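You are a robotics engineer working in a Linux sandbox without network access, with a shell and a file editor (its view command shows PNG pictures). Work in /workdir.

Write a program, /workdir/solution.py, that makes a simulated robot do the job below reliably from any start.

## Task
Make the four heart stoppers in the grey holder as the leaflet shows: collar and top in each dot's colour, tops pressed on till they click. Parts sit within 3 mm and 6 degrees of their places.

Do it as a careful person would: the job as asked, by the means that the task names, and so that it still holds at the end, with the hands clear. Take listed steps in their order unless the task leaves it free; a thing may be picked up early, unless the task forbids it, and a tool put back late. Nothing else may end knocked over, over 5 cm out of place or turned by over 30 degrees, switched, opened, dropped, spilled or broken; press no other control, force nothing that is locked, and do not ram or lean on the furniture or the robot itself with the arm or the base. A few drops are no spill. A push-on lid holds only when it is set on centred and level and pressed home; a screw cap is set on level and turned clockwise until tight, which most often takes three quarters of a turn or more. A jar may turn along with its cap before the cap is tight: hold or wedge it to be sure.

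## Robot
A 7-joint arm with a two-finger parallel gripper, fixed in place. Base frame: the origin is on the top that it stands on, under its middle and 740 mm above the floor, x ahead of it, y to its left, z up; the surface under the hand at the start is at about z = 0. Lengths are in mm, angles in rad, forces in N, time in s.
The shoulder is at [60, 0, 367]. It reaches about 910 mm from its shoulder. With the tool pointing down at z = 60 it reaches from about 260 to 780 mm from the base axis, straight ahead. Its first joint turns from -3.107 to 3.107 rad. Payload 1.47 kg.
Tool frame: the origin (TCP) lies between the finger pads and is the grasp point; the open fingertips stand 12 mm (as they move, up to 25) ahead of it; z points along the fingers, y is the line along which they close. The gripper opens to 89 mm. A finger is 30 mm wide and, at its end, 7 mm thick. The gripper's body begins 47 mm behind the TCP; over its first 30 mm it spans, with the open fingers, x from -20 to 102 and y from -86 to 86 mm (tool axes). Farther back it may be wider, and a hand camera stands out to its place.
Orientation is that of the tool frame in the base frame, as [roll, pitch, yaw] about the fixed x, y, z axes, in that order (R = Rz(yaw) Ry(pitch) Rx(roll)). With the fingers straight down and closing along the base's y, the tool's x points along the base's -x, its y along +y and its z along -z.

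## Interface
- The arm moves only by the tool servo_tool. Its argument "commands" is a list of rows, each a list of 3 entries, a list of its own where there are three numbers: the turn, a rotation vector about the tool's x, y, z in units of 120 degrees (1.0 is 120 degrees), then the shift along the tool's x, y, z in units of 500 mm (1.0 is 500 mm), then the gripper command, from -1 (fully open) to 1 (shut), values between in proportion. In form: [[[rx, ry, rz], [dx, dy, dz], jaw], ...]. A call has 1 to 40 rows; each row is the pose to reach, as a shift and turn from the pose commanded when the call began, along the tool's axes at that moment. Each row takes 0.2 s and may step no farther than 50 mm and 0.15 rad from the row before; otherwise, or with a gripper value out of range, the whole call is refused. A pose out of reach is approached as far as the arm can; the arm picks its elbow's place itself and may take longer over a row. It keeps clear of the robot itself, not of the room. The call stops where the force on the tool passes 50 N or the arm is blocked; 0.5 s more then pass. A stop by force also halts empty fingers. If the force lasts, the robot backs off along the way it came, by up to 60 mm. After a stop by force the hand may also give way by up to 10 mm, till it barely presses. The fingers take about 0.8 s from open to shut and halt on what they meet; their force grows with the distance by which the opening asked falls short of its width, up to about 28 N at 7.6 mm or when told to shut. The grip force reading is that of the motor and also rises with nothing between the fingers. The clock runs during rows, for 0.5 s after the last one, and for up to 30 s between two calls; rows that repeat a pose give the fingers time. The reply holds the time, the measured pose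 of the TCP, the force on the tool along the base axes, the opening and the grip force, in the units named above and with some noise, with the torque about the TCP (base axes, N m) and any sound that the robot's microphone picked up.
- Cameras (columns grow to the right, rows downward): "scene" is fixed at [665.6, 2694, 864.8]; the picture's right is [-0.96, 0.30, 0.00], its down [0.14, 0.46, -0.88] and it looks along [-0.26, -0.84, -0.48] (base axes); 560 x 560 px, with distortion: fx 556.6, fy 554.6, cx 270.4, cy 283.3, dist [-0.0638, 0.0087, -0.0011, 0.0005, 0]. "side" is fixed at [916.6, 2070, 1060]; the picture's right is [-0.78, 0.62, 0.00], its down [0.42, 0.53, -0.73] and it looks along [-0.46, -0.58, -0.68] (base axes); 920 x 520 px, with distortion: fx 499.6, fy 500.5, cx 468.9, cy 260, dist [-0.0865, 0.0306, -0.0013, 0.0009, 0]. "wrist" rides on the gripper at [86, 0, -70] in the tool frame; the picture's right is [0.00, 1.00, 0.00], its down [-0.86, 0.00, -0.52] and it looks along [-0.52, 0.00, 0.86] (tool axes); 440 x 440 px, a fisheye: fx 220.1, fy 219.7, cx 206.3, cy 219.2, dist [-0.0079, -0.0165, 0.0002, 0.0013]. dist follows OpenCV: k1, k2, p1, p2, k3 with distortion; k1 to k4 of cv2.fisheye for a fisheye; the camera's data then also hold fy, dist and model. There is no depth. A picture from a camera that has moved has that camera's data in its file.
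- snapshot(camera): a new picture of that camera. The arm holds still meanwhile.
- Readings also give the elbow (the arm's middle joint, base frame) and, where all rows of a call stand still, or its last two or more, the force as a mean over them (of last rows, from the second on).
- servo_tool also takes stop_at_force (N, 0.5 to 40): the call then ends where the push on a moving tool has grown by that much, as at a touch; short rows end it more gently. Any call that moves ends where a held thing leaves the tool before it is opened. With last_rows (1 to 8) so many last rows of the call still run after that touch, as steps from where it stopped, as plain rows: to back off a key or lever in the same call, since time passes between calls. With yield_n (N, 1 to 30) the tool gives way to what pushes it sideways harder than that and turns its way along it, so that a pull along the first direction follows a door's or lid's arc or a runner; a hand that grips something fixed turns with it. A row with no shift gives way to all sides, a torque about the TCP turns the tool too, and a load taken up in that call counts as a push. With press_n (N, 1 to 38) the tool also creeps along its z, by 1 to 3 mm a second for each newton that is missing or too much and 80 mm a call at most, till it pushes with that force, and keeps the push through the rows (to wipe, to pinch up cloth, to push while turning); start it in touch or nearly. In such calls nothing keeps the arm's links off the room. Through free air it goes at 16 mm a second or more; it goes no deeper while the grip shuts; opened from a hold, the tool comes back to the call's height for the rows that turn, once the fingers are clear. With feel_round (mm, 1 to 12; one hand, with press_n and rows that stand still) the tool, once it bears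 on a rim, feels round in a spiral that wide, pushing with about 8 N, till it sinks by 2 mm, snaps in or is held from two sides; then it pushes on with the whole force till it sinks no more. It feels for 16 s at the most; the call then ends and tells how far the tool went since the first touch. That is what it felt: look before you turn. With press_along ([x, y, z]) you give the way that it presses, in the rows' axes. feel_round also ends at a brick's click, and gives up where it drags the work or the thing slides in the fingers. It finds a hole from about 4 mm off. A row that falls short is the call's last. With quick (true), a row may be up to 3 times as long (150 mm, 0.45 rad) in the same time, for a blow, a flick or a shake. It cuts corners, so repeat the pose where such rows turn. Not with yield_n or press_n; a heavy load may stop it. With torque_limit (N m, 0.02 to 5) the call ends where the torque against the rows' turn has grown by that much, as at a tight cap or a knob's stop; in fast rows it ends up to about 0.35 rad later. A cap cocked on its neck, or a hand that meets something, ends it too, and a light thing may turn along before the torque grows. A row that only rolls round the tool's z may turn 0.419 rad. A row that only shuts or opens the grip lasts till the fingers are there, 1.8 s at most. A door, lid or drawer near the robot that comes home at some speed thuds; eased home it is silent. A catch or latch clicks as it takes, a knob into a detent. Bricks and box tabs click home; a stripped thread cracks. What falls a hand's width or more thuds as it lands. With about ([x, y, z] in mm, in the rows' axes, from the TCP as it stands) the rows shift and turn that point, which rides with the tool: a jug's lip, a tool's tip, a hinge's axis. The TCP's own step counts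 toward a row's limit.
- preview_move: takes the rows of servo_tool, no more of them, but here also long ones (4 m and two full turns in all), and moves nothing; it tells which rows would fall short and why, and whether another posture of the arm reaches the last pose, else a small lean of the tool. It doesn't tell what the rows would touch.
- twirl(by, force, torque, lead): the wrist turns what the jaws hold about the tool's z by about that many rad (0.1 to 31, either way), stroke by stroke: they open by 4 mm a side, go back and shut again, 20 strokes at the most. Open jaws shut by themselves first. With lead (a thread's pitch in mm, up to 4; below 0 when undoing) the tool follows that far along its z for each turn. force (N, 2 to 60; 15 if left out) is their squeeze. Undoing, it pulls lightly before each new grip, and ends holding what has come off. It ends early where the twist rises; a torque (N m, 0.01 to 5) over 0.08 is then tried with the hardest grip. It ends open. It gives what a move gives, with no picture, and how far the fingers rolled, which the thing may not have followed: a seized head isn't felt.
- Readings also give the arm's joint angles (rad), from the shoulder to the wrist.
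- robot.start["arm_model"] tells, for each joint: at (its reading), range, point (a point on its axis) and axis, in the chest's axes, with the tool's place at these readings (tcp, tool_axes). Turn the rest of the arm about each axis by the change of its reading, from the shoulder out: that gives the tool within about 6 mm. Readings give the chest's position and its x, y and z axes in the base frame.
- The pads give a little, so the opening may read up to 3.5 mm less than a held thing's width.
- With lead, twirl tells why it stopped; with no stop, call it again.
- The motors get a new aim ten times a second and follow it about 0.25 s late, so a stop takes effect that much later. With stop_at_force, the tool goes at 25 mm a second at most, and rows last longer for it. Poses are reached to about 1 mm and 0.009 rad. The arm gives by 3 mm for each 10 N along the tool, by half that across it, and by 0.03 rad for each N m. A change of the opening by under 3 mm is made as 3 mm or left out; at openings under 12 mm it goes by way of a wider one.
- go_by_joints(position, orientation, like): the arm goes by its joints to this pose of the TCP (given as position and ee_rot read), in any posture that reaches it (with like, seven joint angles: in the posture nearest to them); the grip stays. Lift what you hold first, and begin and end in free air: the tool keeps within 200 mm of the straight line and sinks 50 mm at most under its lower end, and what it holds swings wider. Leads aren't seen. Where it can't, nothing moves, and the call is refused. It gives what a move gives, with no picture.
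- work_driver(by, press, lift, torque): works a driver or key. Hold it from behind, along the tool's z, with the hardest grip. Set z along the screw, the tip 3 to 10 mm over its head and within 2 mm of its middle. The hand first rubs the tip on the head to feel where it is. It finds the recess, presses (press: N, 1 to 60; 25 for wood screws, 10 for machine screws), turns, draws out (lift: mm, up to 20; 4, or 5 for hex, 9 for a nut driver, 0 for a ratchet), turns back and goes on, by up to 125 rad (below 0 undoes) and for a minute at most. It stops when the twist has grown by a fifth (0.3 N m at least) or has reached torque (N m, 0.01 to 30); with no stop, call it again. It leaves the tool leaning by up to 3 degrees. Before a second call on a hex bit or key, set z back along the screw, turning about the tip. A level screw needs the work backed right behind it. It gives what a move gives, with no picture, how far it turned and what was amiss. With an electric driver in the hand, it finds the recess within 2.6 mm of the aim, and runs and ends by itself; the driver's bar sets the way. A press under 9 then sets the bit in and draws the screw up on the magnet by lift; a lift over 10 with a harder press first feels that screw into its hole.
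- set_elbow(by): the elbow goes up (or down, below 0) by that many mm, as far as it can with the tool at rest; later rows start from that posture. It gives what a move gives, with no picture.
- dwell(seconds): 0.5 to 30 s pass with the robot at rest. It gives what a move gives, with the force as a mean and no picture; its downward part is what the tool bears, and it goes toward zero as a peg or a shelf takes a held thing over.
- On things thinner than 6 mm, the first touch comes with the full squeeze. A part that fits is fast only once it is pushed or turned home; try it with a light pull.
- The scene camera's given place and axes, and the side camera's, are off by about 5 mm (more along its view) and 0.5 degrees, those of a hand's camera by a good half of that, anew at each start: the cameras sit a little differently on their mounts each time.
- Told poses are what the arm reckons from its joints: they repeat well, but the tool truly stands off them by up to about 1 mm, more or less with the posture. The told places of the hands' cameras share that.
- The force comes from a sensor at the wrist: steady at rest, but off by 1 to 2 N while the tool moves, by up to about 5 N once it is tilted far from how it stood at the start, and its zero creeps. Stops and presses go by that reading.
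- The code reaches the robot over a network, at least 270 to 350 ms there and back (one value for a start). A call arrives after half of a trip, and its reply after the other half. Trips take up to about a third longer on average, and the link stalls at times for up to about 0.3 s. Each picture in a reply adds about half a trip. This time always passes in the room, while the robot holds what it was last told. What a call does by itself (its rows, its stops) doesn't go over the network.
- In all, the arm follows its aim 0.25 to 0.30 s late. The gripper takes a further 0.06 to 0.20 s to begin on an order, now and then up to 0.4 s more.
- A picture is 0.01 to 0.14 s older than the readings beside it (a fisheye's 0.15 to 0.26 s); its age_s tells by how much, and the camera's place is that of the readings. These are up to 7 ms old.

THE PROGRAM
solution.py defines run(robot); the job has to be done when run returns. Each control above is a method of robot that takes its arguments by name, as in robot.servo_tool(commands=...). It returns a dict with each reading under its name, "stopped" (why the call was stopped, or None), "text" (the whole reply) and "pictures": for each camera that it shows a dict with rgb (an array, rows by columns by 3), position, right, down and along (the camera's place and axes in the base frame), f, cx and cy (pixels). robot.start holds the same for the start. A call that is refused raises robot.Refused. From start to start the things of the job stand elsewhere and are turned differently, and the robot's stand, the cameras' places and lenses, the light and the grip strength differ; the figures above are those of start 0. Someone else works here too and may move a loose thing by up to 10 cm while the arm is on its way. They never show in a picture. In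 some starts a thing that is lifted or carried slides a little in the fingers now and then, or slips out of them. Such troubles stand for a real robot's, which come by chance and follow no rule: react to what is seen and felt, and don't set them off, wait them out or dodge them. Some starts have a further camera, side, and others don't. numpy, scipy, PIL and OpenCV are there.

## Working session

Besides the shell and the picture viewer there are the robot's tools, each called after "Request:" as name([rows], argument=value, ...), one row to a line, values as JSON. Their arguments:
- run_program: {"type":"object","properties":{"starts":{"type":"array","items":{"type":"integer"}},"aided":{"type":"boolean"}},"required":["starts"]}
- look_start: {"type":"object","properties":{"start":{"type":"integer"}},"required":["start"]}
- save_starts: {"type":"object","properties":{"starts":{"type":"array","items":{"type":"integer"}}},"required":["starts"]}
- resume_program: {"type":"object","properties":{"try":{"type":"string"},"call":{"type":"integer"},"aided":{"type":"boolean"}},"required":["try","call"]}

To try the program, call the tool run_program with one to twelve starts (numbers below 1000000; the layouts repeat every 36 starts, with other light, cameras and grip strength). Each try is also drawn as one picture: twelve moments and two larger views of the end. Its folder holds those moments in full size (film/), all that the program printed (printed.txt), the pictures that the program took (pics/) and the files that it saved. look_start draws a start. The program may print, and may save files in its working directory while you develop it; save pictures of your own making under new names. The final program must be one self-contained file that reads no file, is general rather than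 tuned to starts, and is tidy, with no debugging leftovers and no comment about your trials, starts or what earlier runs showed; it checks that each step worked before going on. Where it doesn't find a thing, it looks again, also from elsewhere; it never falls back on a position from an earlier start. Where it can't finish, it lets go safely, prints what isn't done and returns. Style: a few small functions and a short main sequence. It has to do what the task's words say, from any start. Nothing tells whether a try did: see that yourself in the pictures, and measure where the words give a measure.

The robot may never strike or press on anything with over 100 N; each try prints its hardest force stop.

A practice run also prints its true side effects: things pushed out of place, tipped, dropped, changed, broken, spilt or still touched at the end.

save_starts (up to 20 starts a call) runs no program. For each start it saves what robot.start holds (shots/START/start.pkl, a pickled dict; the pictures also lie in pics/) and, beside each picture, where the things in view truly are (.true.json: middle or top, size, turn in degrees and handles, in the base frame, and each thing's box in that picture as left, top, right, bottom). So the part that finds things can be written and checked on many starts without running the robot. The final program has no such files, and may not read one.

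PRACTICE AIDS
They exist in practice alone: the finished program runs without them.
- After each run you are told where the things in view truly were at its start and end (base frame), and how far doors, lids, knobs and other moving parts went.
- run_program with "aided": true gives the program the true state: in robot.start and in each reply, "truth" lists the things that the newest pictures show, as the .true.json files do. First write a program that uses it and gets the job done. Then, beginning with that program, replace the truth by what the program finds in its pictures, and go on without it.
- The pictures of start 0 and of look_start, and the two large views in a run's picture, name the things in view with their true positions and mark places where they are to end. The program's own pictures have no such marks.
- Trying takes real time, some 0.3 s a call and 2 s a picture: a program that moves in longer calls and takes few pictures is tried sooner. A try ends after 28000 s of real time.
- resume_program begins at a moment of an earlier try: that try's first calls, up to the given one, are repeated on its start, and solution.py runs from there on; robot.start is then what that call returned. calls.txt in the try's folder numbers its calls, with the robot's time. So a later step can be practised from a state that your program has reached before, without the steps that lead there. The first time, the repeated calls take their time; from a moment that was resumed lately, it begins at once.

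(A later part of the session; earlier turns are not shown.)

```bash
cd /workdir && ls && ls runs | tail -20 && wc -l src/*.py && cat runs/032_start201/log.txt | cut -c1-220 | head -300
```

```text
__pycache__
build.sh
c1.py
c2.py
c3.py
cam.py
data.py
dev.py
e1.py
e2.py
e3.py
e4.py
ed1.py
ed2.py
ed3.py
ed4.py
edlib.py
exp_base.py
exp_kin.py
lay.py
layouts.pkl
lg.py
mock.py
mont.py
par.sh
pics
pth.py
refs.py
rp.py
runs
shots
slide.py
solution.py
src
src_020
src_023
src_028
start0
t1.py
t10.py
t11.py
t12.py
t13.py
t14.py
t15.py
t16.py
t17.py
t2.py
t20.py
t21.py
t22.py
t3.py
t30.py
t31.py
t32.py
t33.py
t34.py
t4.py
t40.py
t41.py
t42.py
t43.py
t44.py
t45.py
t5.py
t50.py
t51.py
t52.py
t53.py
t54.py
t55.py
t56.py
t6.py
t60.py
t61.py
t62.py
t63.py
t64.py
t65.py
t66.py
t67.py
t7.py
t8.py
t9.py
tplan.py
tr.py
v
vis.py
world.py
029_start140
029_start141
030_start120
030_start142
030_start143
030_start150
030_start157
030_start172
031_start145
031_start151
031_start152
031_start165
031_start173
031_start175
032_start184
032_start194
032_start201
032_start204
032_start210
032_start212
  191 src/p1.py
   80 src/p2.py
  137 src/p3.py
  234 src/p4.py
  176 src/p5.py
  122 src/p6.py
  229 src/p7.py
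  282 src/p8.py
 1451 total
[4s p0] SURVEY stopper
[27s p10]   find holder None ['[256.4 328.9  20. ] l0 0.54']
[27s p10]   find leaflet None ['[435.8 334.6   0. ] l0 0.37']
[54s p14]   refit holder [257.1 327.9  20. ] lean 0 sure 0.57/6314 ERR [ 0.1 -0.1 -0. ] tilt 0 dyaw -1 by [ 0.  -0.1  0. ]
[54s p14]   sits stopper 0 False stopper [256.1 423.6  40.1] lean 0 sure 0.28/718 ERR [ 37.1 -69.4   4.1] tilt 0 dyaw 44 by [ 1.8  2.5 -1.9]
[54s p14]   sits stopper 1 False stopper [259.5 356.   45.2] lean 0 sure 0.28/814 ERR [  40.5 -137.     9.2] tilt 0 dyaw 44 by [-0.6 -3.3  3.2]
[54s p14]   sits stopper 2 False stopper [268.6 295.2  37. ] lean 0 sure 0.32/771 ERR [  49.6 -197.8    1. ] tilt 0 dyaw 44 by [ 2.7 -2.4 -5. ]
[54s p14]   sits stopper 3 False stopper [273.1 234.2  46.3] lean 0 sure 0.26/741 ERR [  54.1 -258.8   10.3] tilt 0 dyaw 44 by [ 1.3 -1.6  4.3]
[66s p17]   refit leaflet [435.9 333.9   0. ] lean 0 sure 0.40/2899 by [ 0.  -0.8  0. ]
[66s p17]   find block None ['[230.9 590.3  19. ] l0 0.74']
[66s p17]   find board None ['[266.7 117.2  14. ] l0 0.59']
[66s p17]   find collar red ['[364.6 623.7   6. ] l0 1.06']
[66s p17]   find collar yellow ['[161.7 457.4   6. ] l0 1.02']
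[95s p21]   find collar teal []
[95s p21]   find collar purple ['[347.1 341.1   6. ] l0 1.09']
[95s p21]   find top red ['[386.2 277.1  10.5] l94 0.96']
[95s p21]   find top yellow ['[124.5 392.2  19.8] l90 0.89']
[95s p21]   find top teal ['[288.5  10.5   9.5] l94 0.89']
[159s p25]   find top purple ['[309.6 131.4  25.4] l94 0.67']
[359s p43]   find stopper None ['[330.7 725.9  36. ] l0 0.60', '[142.1 510.3  13.1] l77 0.52', '[-80.8 -16.2  13.1] l77 0.48']
[359s p43] survey done: spots 161 clutter [[276, 896], [172, 896], [264, -636], [192, -800], [672, -800], [-160, 888], [-80, -592], [-300, 480]] mount [-0.4  0.5  1.7] ('red', 'yellow', 'teal', 'purple')
[359s p43] PICK stopper [330.7 725.9  41. ] cost 3.4 width 26/44 tilt 20 [ 1.2  1.   0.   1.2 -0.3  0.7 -2.5]
[402s p44]   refit stopper [331.1 724.8  36. ] lean 0 sure 0.52/231 ERR [ 0.1 -0.2  0. ] tilt 0 dyaw 4 by [ 0.4 -1.1  0. ]
[406s p45]   refit stopper [328.2 722.8  36. ] lean 0 sure 0.52/313 ERR [-2.8 -2.2  0. ] tilt 0 dyaw 4 by [-3.  -2.1  0. ]
[417s p45]   gap 25.5
[421s p45] PUT IN 0 [254.2 421.    8. ] tool tilt 20
[421s p46]   load stopper [254.  421.3 138.9] lean 0 sure 0.60/799 ERR [-1.   3.3  0.9] tilt 0 dyaw 4 by [-0. -0. -0.]
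[421s p46]   refit holder [257.1 328.6  20. ] lean 0 sure 0.52/925 ERR [0.1 0.6 0. ] tilt 0 dyaw -1 by [0.  0.8 0. ]
[423s p47]   load stopper [254.5 421.9 112.3] lean 0 sure 0.60/799 ERR [-0.5  2.9  1.3] tilt 0 dyaw 4 by [-0.1 -0.  -0.3]
[423s p47]   refit holder [257.2 328.6  20. ] lean 0 sure 0.50/826 ERR [0.2 0.6 0. ] tilt 0 dyaw -0 by [ 0.2 -0.1  0. ]
[435s p47]     servo_tool call 141 [253.6, 425.8, 72.7] F [0.0, 1.4, -1.1] gap 25.5 stopped in row 18: t []
[435s p47]   threaded 1.3 [-0.4  1.5]
[440s p48]   refit stopper [254.3 422.1  42. ] lean 0 sure 0.46/251 ERR [ 0.3  2.1 -0. ] tilt 0 dyaw 47 by [0.  0.4 0. ]
[440s p48] PICK stopper [138.9 506.7  14.2] cost 8.8 width 26/44 tilt 3 [ 1.3  0.5  0.1  2.  -0.1  0.7 -2.5]
[448s p49]   refit stopper [141.8 508.9  13.1] lean 77 sure 0.39/258 ERR [-0.2 -1.1  0.1] tilt 77 dyaw -13 by [-0.4 -1.3  0. ]
[451s p50]   refit stopper [142.1 509.   13.1] lean 77 sure 0.44/317 ERR [ 0.1 -1.   0.1] tilt 77 dyaw -14 by [0.3 0.2 0. ]
[462s p50]   gap 25.5
[473s p50] PUT IN 2 [266.2 298.3  18. ] tool tilt 80
[473s p51]   load stopper [266.4 298.  147.8] lean 0 sure 0.52/1025 ERR [-0.6  1.  -1.2] tilt 1 dyaw -45 by [-1.5  0.   0.3]
[473s p51]   refit holder [255.5 329.7  20. ] lean 0 sure 0.58/101 ERR [-1.5  1.7  0. ] tilt 0 dyaw 0 by [-1.7  1.1  0. ]
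[476s p52]   load stopper [264.8 299.6 123. ] lean 0 sure 0.52/1025 ERR [-1.2  0.6 -1. ] tilt 1 dyaw -46 by [ 0.8 -0.  -0.1]
[476s p52]   refit holder [255.9 329.2  20. ] lean 0 sure 0.64/110 ERR [-1.1  1.2  0. ] tilt 0 dyaw -0 by [ 0.4 -0.4  0. ]
[488s p52]   threaded 0.3 [-0.1  0.1]
[493s p53]   refit stopper [265.3 299.3  42. ] lean 0 sure 0.69/192 ERR [-0.7  1.3 -0. ] tilt 0 dyaw -0 by [0.3 0.3 0. ]
[513s p57]   find top purple ['[309.6 131.8  25.6] l95 0.64']
[513s p57]   study purple top [309.3 131.6  25.2] lean 94 sure 0.67/1095 ERR [-0.7  0.6 -0.8] tilt 93 dyaw -1
[513s p57] PICK purple top [309.3 131.6  25.2] cost 4.7 width 48/66 tilt 44 [ 0.1  0.3 -0.1  2.3  0.5  1.2  0.4]
[530s p58]   refit purple top [308.8 131.1  25.2] lean 94 sure 0.54/273 ERR [-1.2  0.1 -0.8] tilt 93 dyaw -1 by [-0.5 -0.5  0. ]
[530s p58]   refit purple top [309.3 131.6  25.2] lean 94 sure 0.61/1014 ERR [-0.7  0.6 -0.8] tilt 93 dyaw -2 by [0.6 0.5 0. ]
[530s p58]   refit purple collar [348.  334.2   6. ] lean 0 sure 0.40/77 ERR [ 1.  -6.8  0. ] tilt 0 dyaw -73 by [ 0.9 -6.8  0. ]
[534s p59]   refit purple top [307.8 132.1  25.2] lean 94 sure 0.55/333 ERR [-2.2  1.1 -0.8] tilt 93 dyaw -3 by [-1.6  0.6  0. ]
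[534s p59]   refit purple top [309.  131.7  25.2] lean 94 sure 0.62/1092 ERR [-1.   0.7 -0.8] tilt 93 dyaw -2 by [ 1.2 -0.4  0. ]
[534s p59]   refit purple collar [349.3 334.8   6. ] lean 0 sure 0.33/82 ERR [ 2.3 -6.2  0. ] tilt 0 dyaw -73 by [ 2.2 -6.3  0. ]
[545s p59]   gap 48.3
[554s p59] SET DOWN [372. 416.   0.] lean 0 tool tilt 50
[554s p60]   refit holder [256.7 328.9  20. ] lean 0 sure 0.50/692 ERR [-0.3  0.9  0. ] tilt 0 dyaw -1 by [ 0.8 -0.4  0. ]
[564s p60]     servo_tool call 190 [362.9, 433.1, 37.3] F [0.0, -0.2, 1.0] gap 48.1 stopped in row 22: t []
[568s p61]   refit purple top [371.6 416.6  24.5] lean 0 sure 0.47/220 ERR [-0.4  0.6 -0.5] tilt 0 dyaw 1 by [-1.2  0.5  0. ]
[568s p61]   refit purple top [371.6 416.6  24.5] lean 0 sure 0.47/220 ERR [-0.4  0.6 -0.5] tilt 0 dyaw 1 by [0. 0. 0.]
[577s p63]   find top yellow ['[124.5 392.6  20.2] l91 0.86']
[577s p63]   study yellow top [124.2 392.6  19.9] lean 90 sure 0.89/992 ERR [ 0.2  0.6 -1.1] tilt 90 dyaw -0
[577s p63] PICK yellow top [124.2 392.6  19.9] cost 4.3 width 48/66 tilt 30 [ 1.7  0.2  0.1  2.5 -0.9  0.8 -0.7]
[590s p64]   refit yellow top [123.7 391.9  19.9] lean 90 sure 0.70/271 ERR [-0.3 -0.1 -1.1] tilt 90 dyaw 2 by [-0.4 -0.7  0. ]
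[590s p64]   refit yellow top [124.2 392.3  19.9] lean 90 sure 0.84/864 ERR [ 0.2  0.3 -1.1] tilt 90 dyaw 0 by [0.5 0.4 0. ]
[590s p64]   refit holder [253.1 326.7  20. ] lean 0 sure 0.20/556 ERR [-3.9 -1.3  0. ] tilt 0 dyaw -2 by [-2.8 -2.5  0. ]
[594s p65]   refit yellow top [123.6 391.7  19.9] lean 90 sure 0.61/337 ERR [-0.4 -0.3 -1.1] tilt 90 dyaw 2 by [-0.7 -0.6  0. ]
[594s p65]   refit yellow top [124.1 392.   19.9] lean 90 sure 0.80/1114 ERR [ 0.1  0.  -1.1] tilt 90 dyaw 2 by [0.6 0.3 0. ]
[594s p65]   refit holder [248.5 325.5  20. ] lean 0 sure 0.17/389 ERR [-8.5 -2.5  0. ] tilt 0 dyaw 1 by [-7.4 -3.7  0. ]
[605s p65]   gap 48.1
[612s p65] SET DOWN [ 84. 576.   0.] lean 0 tool tilt 60
[620s p66]     servo_tool call 212 [103.9, 576.2, 42.8] F [-0.1, 0.2, 1.3] gap 48.1 stopped in row 15: t []
[625s p67]   refit yellow top [ 85.3 576.8  24.5] lean 0 sure 0.49/222 ERR [ 2.3 -1.2 -0.5] tilt 0 dyaw 1 by [1.2 0.6 0. ]
[625s p67]   refit yellow top [ 85.3 576.9  24.5] lean 0 sure 0.49/222 ERR [ 2.3 -1.1 -0.5] tilt 0 dyaw 1 by [0.  0.1 0. ]
[636s p69]   find top red ['[386.3 276.9   9.7] l92 0.98']
[636s p69]   study red top [386.4 276.9   9.7] lean 92 sure 0.96/910 ERR [-0.6 -0.1 -0.3] tilt 93 dyaw -1
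[636s p69] PICK red top [386.4 276.9   9.7] cost 8.6 width 48/58 tilt 22 [ 0.8  0.5  0.   1.9 -0.2  1.  -0.5]
[649s p70]   refit red top [386.5 277.    9.7] lean 92 sure 0.91/267 ERR [-0.5 -0.  -0.3] tilt 93 dyaw 0 by [0.1 0.1 0. ]
[649s p70]   refit red top [386.5 276.8   9.7] lean 92 sure 1.01/812 ERR [-0.5 -0.2 -0.3] tilt 93 dyaw -1 by [-0.  -0.2  0. ]
[653s p71]   refit red top [386.7 277.7   9.7] lean 92 sure 0.88/335 ERR [-0.3  0.7 -0.3] tilt 93 dyaw 0 by [0.2 0.9 0. ]
[653s p71]   refit red top [386.5 277.    9.7] lean 92 sure 1.00/1142 ERR [-0.5 -0.  -0.3] tilt 93 dyaw -0 by [-0.2 -0.7  0. ]
[664s p71]   gap 47.6
[671s p71] SET DOWN [ 20. 416.   0.] lean 0 tool tilt 70
[681s p72]     servo_tool call 234 [39.5, 427.7, 36.7] F [0.4, -0.1, 1.1] gap 47.6 stopped in row 21: t []
[686s p73]   refit red top [ 21.7 417.4  24.5] lean 0 sure 0.65/234 ERR [ 1.7  0.4 -0.5] tilt 0 dyaw -2 by [1.9 1.1 0. ]
[686s p73]   refit red top [ 21.7 417.4  24.5] lean 0 sure 0.65/234 ERR [ 1.7  0.4 -0.5] tilt 0 dyaw -2 by [-0. -0.  0.]
[705s p77]   find top teal ['[288.5  10.8   9.2] l93 0.80']
[705s p77]   study teal top [288.5  10.8   9.2] lean 93 sure 0.89/998 ERR [ 0.5  0.8 -0.8] tilt 93 dyaw -1
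[705s p77] PICK teal top [288.5  10.8   9.2] cost 10.5 width 49/67 tilt 33 [-0.2  0.1 -0.1  2.6  0.4  0.9  0.2]
[717s p78]   refit teal top [287.6  11.2   9.2] lean 93 sure 0.60/284 ERR [-0.4  1.2 -0.8] tilt 93 dyaw -4 by [-0.8  0.5  0. ]
[717s p78]   refit teal top [288.4  10.9   9.2] lean 93 sure 0.79/1007 ERR [ 0.4  0.9 -0.8] tilt 93 dyaw -2 by [ 0.8 -0.3  0. ]
[721s p79]   refit teal top [287.2  12.1   9.2] lean 93 sure 0.64/343 ERR [-0.8  2.1 -0.8] tilt 93 dyaw -1 by [-1.2  1.2  0. ]
[721s p79]   refit teal top [288.   11.3   9.2] lean 93 sure 0.75/1092 ERR [-0.   1.3 -0.8] tilt 93 dyaw -4 by [ 0.8 -0.9  0. ]
[732s p79]   gap 49.7
[734s p79] SET DOWN [372.  -39.5  11.3] lean 93 tool tilt 30
[744s p80]     servo_tool call 259 [375.9, -65.1, 29.1] F [0.1, 0.2, 0.4] gap 49.7 stopped in row 19: t []
[749s p81]   refit teal top [375.1 -64.   10. ] lean 93 sure 0.69/331 ERR [ 1.1 -0.   0. ] tilt 93 dyaw 0 by [2.7 0.1 0. ]
[749s p81]   refit teal top [375.1 -64.   10. ] lean 93 sure 0.69/331 ERR [1.1 0.  0. ] tilt 93 dyaw 1 by [-0.1  0.   0. ]
[759s p83]   find top teal ['[374.1 -63.6   8.9] l94 0.85']
[759s p83]   study teal top [374.2 -63.7   8.9] lean 94 sure 0.89/998 ERR [ 0.2  0.3 -1.1] tilt 93 dyaw 1
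[759s p83] PICK teal top [374.2 -63.7   8.9] cost 4.4 width 48/66 tilt 34 [-0.5  0.3 -0.1  2.4  0.6  1.   0.5]
[772s p84]   refit teal top [374.  -62.8   8.9] lean 94 sure 0.73/270 ERR [-0.   1.2 -1.1] tilt 93 dyaw 1 by [-0.2  0.9  0. ]
[772s p84]   refit teal top [374.2 -63.7   8.9] lean 94 sure 0.85/1139 ERR [ 0.2  0.3 -1.1] tilt 93 dyaw 1 by [ 0.2 -0.9  0. ]
[776s p85]   refit teal top [373.8 -62.1   8.9] lean 94 sure 0.77/331 ERR [-0.2  1.9 -1.1] tilt 93 dyaw 1 by [-0.3  1.6  0. ]
[776s p85]   refit teal top [374.1 -63.3   8.9] lean 94 sure 0.85/1144 ERR [ 0.1  0.7 -1.1] tilt 93 dyaw 1 by [ 0.3 -1.2  0. ]
[787s p85]   gap 48.1
[797s p85] SET DOWN [372. 512.   0.] lean 0 tool tilt 60
[806s p86]     servo_tool call 283 [355.4, 522.0, 42.3] F [-0.2, 0.3, 0.3] gap 48.1 stopped in row 16: t []
[811s p87]   refit teal top [370.3 510.4  24.5] lean 0 sure 0.56/223 ERR [-0.7  1.4 -0.5] tilt 0 dyaw -0 by [-2. -2.  0.]
[811s p87]   refit teal top [370.2 510.3  24.5] lean 0 sure 0.56/223 ERR [-0.8  1.3 -0.5] tilt 0 dyaw -0 by [-0. -0.  0.]
[811s p87] SETBACK none of the parts needed next can be found and gripped
[815s p87] SURVEY stopper
[834s p93]   find holder None ['[257.  327.5  20. ] l0 0.49']
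[834s p93]   find leaflet None ['[434.9 333.5   0. ] l0 0.39']
[854s p97]   refit holder [257.  327.8  20. ] lean 0 sure 0.52/5853 ERR [ 0.  -0.2 -0. ] tilt 0 dyaw -1 by [0.  0.4 0. ]
[854s p97]   sits stopper 0 True stopper [254.1 419.7  41.1] lean 0 sure 0.49/734 ERR [ 0.1 -0.3 -0.9] tilt 0 dyaw 46 by [ 0.  -1.3 -0.9]
[854s p97]   sits red collar 0 False red collar [257.7 418.8  55.2] lean 0 sure 0.22/521 ERR [-107.3 -205.2   49.2] tilt 0 dyaw 72 by [ 3.6 -2.2 -4.8]
[854s p97]   sits stopper 1 False stopper [259.6 356.6  47.2] lean 0 sure 0.27/826 ERR [-6.4 58.6  5.2] tilt 0 dyaw -1 by [-0.4 -2.7  5.2]
[854s p97]   sits stopper 2 True stopper [266.1 298.   39.8] lean 0 sure 0.67/786 ERR [ 0.1 -0.  -2.2] tilt 0 dyaw -1 by [ 0.1  0.4 -2.2]
[854s p97]   sits teal collar 2 False teal collar [267.9 299.   56.8] lean 0 sure 0.22/622 ERR [148.9 -95.   50.8] tilt 0 dyaw 48 by [ 2.   1.4 -3.2]
[854s p97]   sits stopper 3 False stopper [268.8 233.4  23.4] lean 0 sure 0.35/665 ERR [  2.8 -64.6 -18.6] tilt 0 dyaw -1 by [ -3.1  -2.5 -18.6]
[863s p100]   refit leaflet [435.9 332.8   0. ] lean 0 sure 0.40/2906 by [ 1.1 -0.8  0. ]
[863s p100]   find block None ['[231.2 591.4  19. ] l0 0.70']
[863s p100]   find board None ['[266.8 116.7  14. ] l0 0.72']
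[863s p100]   find collar red ['[364.8 623.6   6. ] l0 1.03']
[863s p100]   find collar yellow ['[161.6 457.4   6. ] l0 1.02']
[863s p100]   find collar teal ['[119.5 394.3   6. ] l0 0.87']
[863s p100]   find collar purple ['[347.  340.9   6. ] l0 1.12']
[863s p100]   find top red ['[ 20.1 417.9  24.5] l0 0.90']
[910s p104]   find top yellow ['[ 82.9 577.2  24.5] l0 0.72']
[959s p108]   find top teal ['[372.  509.   24.5] l0 0.75']
[1002s p112]   find top purple ['[372.7 415.4  24.5] l0 0.59']
[1117s p118]   find stopper None ['[220.1 492.8  36. ] l0 0.61']
[1117s p118] survey done: spots 134 clutter [[276, 896], [180, 896], [-184, 836], [372, 896]] mount [-0.4  0.5  1.7] ('red', 'yellow', 'teal', 'purple')
[1117s p118] PICK stopper [220.1 492.8  41. ] cost 2.1 width 26/44 tilt 0 [ 1.2  0.4  0.   2.  -0.   0.7 -0.6]
[1154s p119]   refit stopper [217.9 493.5  36. ] lean 0 sure 0.30/213 ERR [-1.1  0.5  0. ] tilt 0 dyaw -51 by [-2.2  0.7  0. ]
[1154s p119] SETBACK the stopper is no longer where it was
[1158s p119] SURVEY stopper
[1172s p125]   find holder None ['[256.7 327.7  20. ] l0 0.48']
[1172s p125]   find leaflet None ['[434.2 333.3   0. ] l0 0.38']
[1193s p129]   refit holder [256.9 327.8  20. ] lean 0 sure 0.52/5838 ERR [-0.1 -0.2 -0. ] tilt 0 dyaw -1 by [0.2 0.  0. ]
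[1193s p129]   sits stopper 0 True stopper [254.  419.8  40.9] lean 0 sure 0.54/728 ERR [ 0.  -0.2 -1.1] tilt 0 dyaw 46 by [-0.  -1.1 -1.1]
[1193s p129]   sits red collar 0 False red collar [255.  421.9  56.4] lean 0 sure 0.18/526 ERR [-110.  -202.1   50.4] tilt 0 dyaw 72 by [ 0.9  1.  -3.6]
[1193s p129]   sits stopper 1 False stopper [258.7 356.2  45.5] lean 0 sure 0.26/814 ERR [-7.3 58.2  3.5] tilt 0 dyaw -1 by [-1.2 -3.   3.5]
< truncated lines 264-266 >
... tilt 0 dyaw -1 by [  1.4  -3.4 -15.6]
[1205s p132]   refit leaflet [435.7 333.4   0. ] lean 0 sure 0.40/2705 by [1.5 0.1 0. ]
[1205s p132]   find block None ['[231.6 591.   19. ] l0 0.71']
[1205s p132]   find board None ['[266.7 116.5  14. ] l0 0.73']
[1205s p132]   find collar red ['[364.9 623.4   6. ] l0 1.04']
[1205s p132]   find collar yellow ['[161.6 457.    6. ] l0 0.94']
[1205s p132]   find collar teal ['[119.1 394.3   6. ] l0 0.88']
[1205s p132]   find collar purple ['[346.8 340.8   6. ] l0 1.12']
[1205s p132]   find top red ['[ 20.2 417.7  24.5] l0 0.91']
[1259s p136]   find top yellow ['[ 82.9 577.4  24.5] l0 0.74']
[1291s p138]   find top teal ['[372.3 508.5  24.5] l0 0.79']
[1340s p142]   find top purple ['[371.8 415.4  23. ] l2 0.70']
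[1476s p150]   find stopper None ['[220.2 492.7  36. ] l0 0.63']
[1476s p150] survey done: spots 137 clutter [[276, 896], [172, 896], [-188, 840], [376, 896]] mount [-0.4  0.5  1.7] ('red', 'yellow', 'teal', 'purple')
[1476s p150] PICK stopper [220.2 492.7  41. ] cost 1.9 width 26/44 tilt 0 [ 1.2  0.4  0.   2.  -0.   0.7 -0.3]
[1512s p151]   refit stopper [219.3 493.   36. ] lean 0 sure 0.38/221 ERR [0.3 0.  0. ] tilt 0 dyaw -51 by [-0.9  0.4  0. ]
[1512s p151]   refit teal collar [119.  392.3   6. ] lean 0 sure 0.37/55 ERR [-0.  -1.7  0. ] tilt 0 dyaw -47 by [-0.1 -2.   0. ]
[1515s p152]   refit stopper [219.6 493.4  36. ] lean 0 sure 0.60/290 ERR [0.6 0.4 0. ] tilt 0 dyaw -51 by [0.3 0.4 0. ]
[1526s p152]   gap 26.0
[1528s p152] PUT IN 1 [259.9 359.2   8. ] tool tilt 0
[1528s p153]   load stopper [259.5 358.7 138.8] lean 0 sure 0.63/1146 ERR [-0.5  0.7  0.8] tilt 0 dyaw -52 by [ 0.  -0.   0.3]
[1528s p153]   refit holder [257.5 327.7  20. ] lean 0 sure 0.46/1008 ERR [ 0.5 -0.3 -0. ] tilt 0 dyaw -1 by [ 0.6 -0.   0. ]
[1530s p154]   load stopper [259.9 359.  112.8] lean 0 sure 0.63/1146 ERR [-0.1  1.   0.8] tilt 0 dyaw -52 by [-0.   0.  -0.8]
[1530s p154]   refit holder [257.4 327.8  20. ] lean 0 sure 0.45/1072 ERR [ 0.4 -0.2  0. ] tilt 0 dyaw -1 by [-0.1  0.1  0. ]
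[1542s p154]   threaded -0.2 [-0.2  0.1]
[1548s p155]   refit stopper [260.4 359.2  42. ] lean 0 sure 0.70/211 ERR [ 0.4  0.2 -0. ] tilt 0 dyaw 69 by [-0.  -0.1  0. ]
[1548s p155] SETBACK none of the parts needed next can be found and gripped
[1551s p155] SURVEY stopper
[1566s p161]   find holder None ['[256.7 327.8  20. ] l0 0.46']
[1566s p161]   find leaflet None ['[434.6 333.5   0. ] l0 0.38']
[1587s p165]   refit holder [257.  327.8  20. ] lean 0 sure 0.49/5574 ERR [-0.  -0.2  0. ] tilt 0 dyaw -1 by [0.3 0.  0. ]
[1587s p165]   sits stopper 0 True stopper [254.2 419.4  42.1] lean 0 sure 0.49/732 ERR [ 0.2 -0.6  0.1] tilt 0 dyaw 46 by [ 0.  -1.6  0.1]
[1587s p165]   sits red collar 0 False red collar [254.9 421.   60.7] lean 0 sure 0.17/559 ERR [-110.1 -203.    54.7] tilt 0 dyaw 72 by [0.7 0.1 0.7]
[1587s p165]   sits stopper 1 True stopper [259.6 358.4  40.6] lean 0 sure 0.52/796 ERR [-0.4 -0.6 -1.4] tilt 0 dyaw 69 by [-0.5 -0.8 -1.4]
[1587s p165]   sits yellow collar 1 False yellow collar [261.5 359.9  55.8] lean 0 sure 0.18/623 ERR [100.5 -97.1  49.8] tilt 0 dyaw 18 by [ 1.4  0.7 -4.2]
[1587s p165]   sits stopper 2 True stopper [265.9 297.9  40.3] lean 0 sure 0.62/790 ERR [-0.1 -0.1 -1.7] tilt 0 dyaw -1 by [ 0.   0.4 -1.7]
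[1587s p165]   sits teal collar 2 False teal collar [265.7 300.1  56.2] lean 0 sure 0.22/612 ERR [146.7 -93.9  50.2] tilt 0 dyaw 48 by [-0.1  2.6 -3.8]
[1587s p165]   sits stopper 3 False stopper [274.7 239.8  32.2] lean 0 sure 0.31/692 ERR [  8.7 -58.2  -9.8] tilt 0 dyaw -1 by [ 3.   4.  -9.8]
[1599s p169]   refit leaflet [435.4 333.9   0. ] lean 0 sure 0.38/3116 by [0.8 0.4 0. ]
[1599s p169]   find block None ['[231.1 591.3  19. ] l0 0.80']
[1599s p169]   find board None ['[267.5 117.1  14. ] l0 0.70']
[1599s p169]   find collar red ['[364.3 623.6   6. ] l0 1.05']
[1599s p169]   find collar yellow ['[162.1 457.    6. ] l0 1.06']
[1599s p169]   find collar teal ['[119.5 394.2   6. ] l0 0.87']
[1599s p169]   find collar purple ['[346.8 340.9   6. ] l0 1.10']
[1599s p169]   find top red ['[ 20.  417.9  24.4] l1 0.87']
[1652s p173]   find top yellow ['[ 82.6 577.7  24.5] l0 0.74']
[1713s p177]   find top teal ['[371.9 508.8  24.5] l0 0.73']
[1765s p181]   find top purple ['[372.3 415.   24.5] l0 0.59']
[1877s p187]   find stopper None []
[1877s p187] survey done: spots 134 clutter [[276, 896], [180, 896], [-188, 852], [376, 896]] mount [-0.4  0.5  1.7] ('red', 'yellow', 'teal', 'purple')
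[1877s p187] SETBACK none of the parts needed next can be found and gripped
[1910s p187] SURVEY stopper
[1925s p193]   find holder None ['[256.3 327.7  20. ] l0 0.45']
[1925s p193]   find leaflet None ['[434.2 332.3   0. ] l0 0.38']
[1945s p197]   refit holder [257.  327.9  20. ] lean 0 sure 0.49/5586 ERR [ 0.  -0.1 -0. ] tilt 0 dyaw -1 by [0.7 0.2 0. ]
[1945s p197]   sits stopper 0 True stopper [254.3 419.9  40.6] lean 0 sure 0.51/727 ERR [ 0.3 -0.1 -1.4] tilt 0 dyaw 46 by [ 0.1 -1.2 -1.4]
[1945s p197]   sits red collar 0 False red collar [254.9 421.6  59.3] lean 0 sure 0.17/556 ERR [-110.1 -202.4   53.3] tilt 0 dyaw 72 by [ 0.7  0.6 -0.7]
[1945s p197]   sits stopper 1 True stopper [260.5 358.6  38.8] lean 0 sure 0.51/788 ERR [ 0.5 -0.4 -3.2] tilt 0 dyaw 69 by [ 0.4 -0.7 -3.2]
[1945s p197]   sits yellow collar 1 False yellow collar [261.1 360.3  55.8] lean 0 sure 0.18/628 ERR [100.1 -96.7  49.8] tilt 0 dyaw 18 by [ 1.   1.  -4.2]
[1945s p197]   sits stopper 2 True stopper [266.2 298.   39.6] lean 0 sure 0.66/787 ERR [ 0.2 -0.  -2.4] tilt 0 dyaw -1 by [ 0.2  0.3 -2.4]
[1945s p197]   sits teal collar 2 False teal collar [265.9 300.2  55.9] lean 0 sure 0.24/610 ERR [146.9 -93.8  49.9] tilt 0 dyaw 48 by [-0.1  2.5 -4.1]
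[1945s p197]   sits stopper 3 False stopper [274.8 237.8  34.9] lean 0 sure 0.30/704 ERR [  8.8 -60.2  -7.1] tilt 0 dyaw -1 by [ 2.9  1.9 -7.1]
[1959s p201]   refit leaflet [435.3 333.9   0. ] lean 0 sure 0.37/2962 by [1.1 1.6 0. ]
[1959s p201]   find block None ['[230.8 591.2  19. ] l0 0.79']
[1959s p201]   find board None ['[266.6 116.6  14. ] l0 0.73']
[1959s p201]   find collar red ['[364.4 623.5   6. ] l0 1.06']
[1959s p201]   find collar yellow ['[161.7 457.2   6. ] l0 1.05']
[1959s p201]   find collar teal ['[119.3 394.5   6. ] l0 0.87']
[1959s p201]   find collar purple ['[347. 341.   6.] l0 1.11']
[1959s p201]   find top red ['[ 20.5 417.6  24.5] l0 0.88']
[2006s p205]   find top yellow ['[ 83.  577.2  24.5] l0 0.69']
[2041s p207]   find top teal ['[372.4 508.1  24.5] l0 0.79']
[2092s p211]   find top purple ['[372.7 415.3  24.5] l0 0.60']
[2127s p213]   find stopper None ['[494.5 589.7  36. ] l0 0.53']
[2127s p213] survey done: spots 137 clutter [[276, 896], [176, 896], [-176, 836], [380, 896], [-300, 848]] mount [-0.4  0.5  1.7] ('red', 'yellow', 'teal', 'purple')
[2127s p213] PICK stopper [494.5 589.7  41. ] cost 7.1 width 26/44 tilt 50 [ 1.2  1.1 -0.   1.1 -1.   1.2 -1.2]
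[2150s p214]   refit stopper [493.7 590.7  36. ] lean 0 sure 0.46/270 ERR [-1.3  0.7  0. ] tilt 0 dyaw -75 by [-0.9  1.   0. ]
[2154s p215]   refit stopper [491.2 590.2  36. ] lean 0 sure 0.47/353 ERR [-3.8  0.2  0. ] tilt 0 dyaw -75 by [-2.4 -0.5  0. ]
[2165s p215]   gap 25.5
[2171s p215] PUT IN 3 [271.9 235.9   8. ] tool tilt 50
[2171s p216]   load stopper [272.3 236.2 138. ] lean 0 sure 0.53/642 ERR [ 3.3  1.2 -0. ] tilt 1 dyaw -75 by [ 0.8 -0.   0.7]
[2171s p216]   refit holder [258.4 328.   20. ] lean 0 sure 0.40/982 ERR [ 1.4  0.  -0. ] tilt 0 dyaw -0 by [1.3 0.1 0. ]
[2173s p217]   load stopper [273.9 236.3 111.6] lean 0 sure 0.53/642 ERR [ 2.9  0.3 -0.4] tilt 1 dyaw -75 by [ 0.3 -0.   0.2]
[2173s p217]   refit holder [259.  328.1  20. ] lean 0 sure 0.37/1010 ERR [ 2.   0.1 -0. ] tilt 0 dyaw -1 by [0.6 0.1 0. ]
[2185s p217]   threaded -0.7 [0.2 0.5]
[2190s p218]   refit stopper [273.5 236.8  42. ] lean 0 sure 0.63/329 ERR [ 2.5  0.8 -0. ] tilt 0 dyaw -17 by [-0.2  0.7  0. ]
[2190s p218] PICK red collar [364.4 623.5   6. ] cost 1.1 width 30/48 tilt 0 [ 1.1  1.1 -0.   1.   0.   1.1  0.1]
[2197s p219]   refit red collar [366.2 624.3   6. ] lean 0 sure 0.97/155 ERR [1.2 0.3 0. ] tilt 0 dyaw -23 by [1.8 0.9 0. ]
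[2200s p220]   refit red collar [365.7 624.7   6. ] lean 0 sure 0.88/191 ERR [0.7 0.7 0. ] tilt 0 dyaw -23 by [-0.6  0.3  0. ]
[2200s p220]   refit teal top [367.1 518.   24.5] lean 0 sure 0.05/5 ERR [-3.9  9.  -0.5] tilt 0 dyaw 9 by [-5.3  9.9  0. ]
[2210s p220]   gap 29.7
[2214s p220] PUT IN 0 [256.2 421.3  54. ] tool tilt 0
[2214s p221]   load red collar [255.6 420.6 154.9] lean 0 sure 1.06/309 ERR [0.6 0.6 0.9] tilt 0 dyaw -22 by [-0.   0.  -0.1]
[2214s p221]   refit holder [257.3 328.2  20. ] lean 0 sure 0.40/720 ERR [ 0.3  0.2 -0. ] tilt 0 dyaw -1 by [-1.7  0.   0. ]
[2217s p222]   load red collar [253.9 421.5 117.7] lean 0 sure 1.06/309 ERR [0.9 0.5 0.7] tilt 0 dyaw -22 by [-0.  -0.   0.2]
[2217s p222]   refit holder [257.3 328.2  20. ] lean 0 sure 0.37/689 ERR [ 0.3  0.2 -0. ] tilt 0 dyaw -1 by [0.1 0.  0. ]
[2227s p222]     servo_tool call 656 [255.1, 422.4, 80.7] F [-0.3, 0.1, 0.6] gap 29.7 stopped in row 30: t []
[2227s p222]   threaded 0.7 [0.6 0.9]
[2232s p223]   refit red collar [254.9 422.2  60. ] lean 0 sure 0.80/154 ERR [ 0.9  1.2 -0. ] tilt 0 dyaw 82 by [0.5 0.8 0. ]
[2232s p223] PICK yellow collar [161.7 457.2   6. ] cost 1.5 width 30/48 tilt 0 [ 1.4  0.4 -0.1  2.3  0.1  0.5  1.1]
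[2237s p224]   refit yellow collar [161.9 456.5   6. ] lean 0 sure 0.95/155 ERR [ 0.9 -0.5  0. ] tilt 0 dyaw -77 by [ 0.2 -0.7  0. ]
[2241s p225]   refit yellow collar [161.4 457.    6. ] lean 0 sure 0.92/191 ERR [ 0.4 -0.   0. ] tilt 0 dyaw -77 by [-0.5  0.5  0. ]
[2241s p225]   refit teal collar [125.  400.2   6. ] lean 0 sure 0.10/33 ERR [6.  6.2 0. ] tilt 0 dyaw -47 by [5.8 5.7 0. ]
[2251s p225]   gap 29.9
[2254s p225] PUT IN 1 [260.3 359.6  54. ] tool tilt 0
[2254s p226]   load yellow collar [259.1 360.3 153.8] lean 0 sure 1.05/445 ERR [ 0.1  0.3 -0.2] tilt 0 dyaw -77 by [0.  0.  0.8]
[2254s p226]   refit holder [257.5 327.7  20. ] lean 0 sure 0.40/1115 ERR [ 0.5 -0.3  0. ] tilt 0 dyaw -1 by [ 0.2 -0.5  0. ]
[2258s p227]   load yellow collar [261.  359.8 118.1] lean 0 sure 1.05/445 ERR [-0.  -0.2  0.1] tilt 0 dyaw -77 by [-0.  -0.  -0.2]
[2258s p227]   refit holder [256.9 327.3  20. ] lean 0 sure 0.39/1015 ERR [-0.1 -0.7  0. ] tilt 0 dyaw -1 by [-0.6 -0.4  0. ]
[2267s p227]     servo_tool call 673 [260.7, 359.1, 80.6] F [-0.3, -0.1, 0.4] gap 29.9 stopped in row 30: t []
[2267s p227]   threaded -0.0 [0.4 0.4]
[2272s p228]   refit yellow collar [260.6 359.5  60. ] lean 0 sure 0.86/150 ERR [ 0.6  0.5 -0. ] tilt 0 dyaw 27 by [0.6 0.8 0. ]
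[2272s p228] PICK teal collar [119.3 394.5   6. ] cost 1.7 width 30/48 tilt 10 [ 1.4  0.3 -0.   2.3  0.   0.7  0.1]
[2278s p229]   refit teal collar [118.8 393.8   6. ] lean 0 sure 0.61/152 ERR [-0.2 -0.2  0. ] tilt 0 dyaw -47 by [-0.5 -0.7  0. ]
[2281s p230]   refit teal collar [118.9 394.1   6. ] lean 0 sure 0.67/189 ERR [-0.1  0.1  0. ] tilt 0 dyaw -47 by [0.2 0.3 0. ]
[2292s p230]   gap 29.9
[2293s p230] PUT IN 2 [265.8 297.   54. ] tool tilt 10
[2293s p231]   load teal collar [266.2 296.8 155.1] lean 0 sure 0.87/451 ERR [ 0.2 -0.2  0.1] tilt 0 dyaw -47 by [0.  0.  0.2]
[2293s p231]   refit holder [257.4 327.8  20. ] lean 0 sure 0.38/1184 ERR [ 0.4 -0.2  0. ] tilt 0 dyaw -0 by [0.5 0.5 0. ]
[2296s p232]   load teal collar [266.5 297.  117.4] lean 0 sure 0.87/451 ERR [ 0.5 -0.  -0.6] tilt 0 dyaw -46 by [ 0.1 -0.   0.6]
[2296s p232]   refit holder [257.4 327.6  20. ] lean 0 sure 0.35/1236 ERR [ 0.4 -0.4  0. ] tilt 0 dyaw -1 by [ 0.  -0.2  0. ]
[2306s p232]     servo_tool call 690 [267.4, 298.6, 82.9] F [-0.2, 0.4, 0.3] gap 29.9 stopped in row 30: t []
[2306s p232]   threaded -0.7 [0.3 0.3]
[2311s p233]   refit teal collar [266.5 297.7  60. ] lean 0 sure 0.87/159 ERR [ 0.5 -0.3 -0. ] tilt 0 dyaw 73 by [0.2 0.3 0. ]
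[2311s p233] PICK purple collar [347. 341.   6.] cost 1.7 width 30/48 tilt 10 [ 0.9  0.4 -0.   2.1  0.   0.8  0.1]
[2315s p234]   refit purple collar [347.1 340.2   6. ] lean 0 sure 0.87/152 ERR [ 0.1 -0.8  0. ] tilt 0 dyaw -73 by [ 0.1 -0.8  0. ]
[2319s p235]   refit purple collar [345.6 340.2   6. ] lean 0 sure 0.92/188 ERR [-1.4 -0.8  0. ] tilt 0 dyaw -73 by [-1.5  0.   0. ]
[2330s p235]   gap 29.9
[2332s p235] PUT IN 3 [272.2 235.6  54. ] tool tilt 10
[2332s p236]   load purple collar [272.1 235.6 153.5] lean 0 sure 1.11/489 ERR [-0.9 -1.4 -1.5] tilt 0 dyaw -73 by [0.3 0.  1.7]
[2332s p236]   refit holder [257.3 328.2  20. ] lean 0 sure 0.39/1042 ERR [0.3 0.2 0. ] tilt 0 dyaw -0 by [-0.1  0.5  0. ]
[2335s p237]   load purple collar [272.2 236.1 118.3] lean 0 sure 1.11/489 ERR [-0.8 -0.9 -0.7] tilt 0 dyaw -72 by [-0.1 -0.  -0.4]
[2335s p237]   refit holder [257.2 328.   20. ] lean 0 sure 0.37/1058 ERR [0.2 0.  0. ] tilt 0 dyaw -1 by [-0.1 -0.2  0. ]
[2340s p237]     servo_tool call 707 [273.1, 238.0, 106.5] F [0.1, 0.1, 0.0] gap 29.9 stopped in row 11: t []
[2346s p237]     servo_tool call 710 [274.1, 236.5, 106.5] F [0.1, -0.1, 0.2] gap 29.9 stopped in row 10: t []
[2351s p237]     servo_tool call 713 [274.0, 239.1, 106.7] F [0.1, -0.3, -0.2] gap 29.9 stopped in row 11: t []
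[2361s p237]     servo_tool call 716 [271.9, 237.6, 82.7] F [0.0, -0.4, 0.3] gap 29.9 stopped in row 31: t []
[2361s p237]   threaded -1.1 [-1.   0.6]
[2366s p238]   refit purple collar [271.8 237.2  60. ] lean 0 sure 0.76/157 ERR [-0.2  0.2 -0. ] tilt 0 dyaw 17 by [-0.2  1.2  0. ]
[2374s p240]   find top red ['[ 21.4 417.4  24.5] l0 0.97']
[2374s p240]   study red top [ 21.4 417.5  24.5] lean 0 sure 0.88/596 ERR [ 1.4  0.5 -0.5] tilt 0 dyaw 1
[2374s p240] PICK red top [ 21.4 417.5  24.5] cost 1.4 width 18/36 tilt 0 [ 1.6  0.2  0.   2.4 -0.   0.5 -0.4]
[2382s p241]   refit red top [ 20.1 417.2  24.5] lean 0 sure 1.07/156 ERR [ 0.1  0.2 -0.5] tilt 0 dyaw -0 by [-1.3 -0.3  0. ]
[2382s p241]   refit red top [ 20.7 417.4  24.5] lean 0 sure 1.03/724 ERR [ 0.7  0.4 -0.5] tilt 0 dyaw 1 by [0.6 0.2 0. ]
[2386s p242]   refit red top [ 19.7 417.4  24.5] lean 0 sure 1.04/196 ERR [-0.3  0.4 -0.5] tilt 0 dyaw -1 by [-1. -0. -0.]
[2386s p242]   refit red top [ 20.1 417.3  24.5] lean 0 sure 1.07/799 ERR [ 0.1  0.3 -0.5] tilt 0 dyaw 0 by [ 0.5 -0.1  0. ]
[2396s p242]   gap 17.9
[2398s p242] PUT IN 0 [254.3 421.2  66. ] tool tilt 0
[2398s p243]   load red top [254.9 420.9 185. ] lean 0 sure 0.88/596 ERR [-0.1 -1.1 -1. ] tilt 0 dyaw 0 by [0.  0.  0.9]
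[2398s p243]   refit holder [257.2 329.   20. ] lean 0 sure 0.44/589 ERR [0.2 1.  0. ] tilt 0 dyaw -1 by [0. 1. 0.]
[2401s p244]   load red top [254.  421.8 136.1] lean 0 sure 0.88/596 ERR [ 0.  -0.2 -0.9] tilt 0 dyaw 1 by [-0.  -0.  -0.1]
[2401s p244]   refit holder [257. 328.  20.] lean 0 sure 0.42/551 ERR [-0. -0.  0.] tilt 0 dyaw -1 by [-0.2 -1.   0. ]
[2409s p244]     servo_tool call 739 [254.7, 421.8, 113.0] F [-0.1, 0.2, 0.4] gap 17.9 stopped in row 19: t []
[2409s p244]   threaded 0.7 [0.5 0.2]
```

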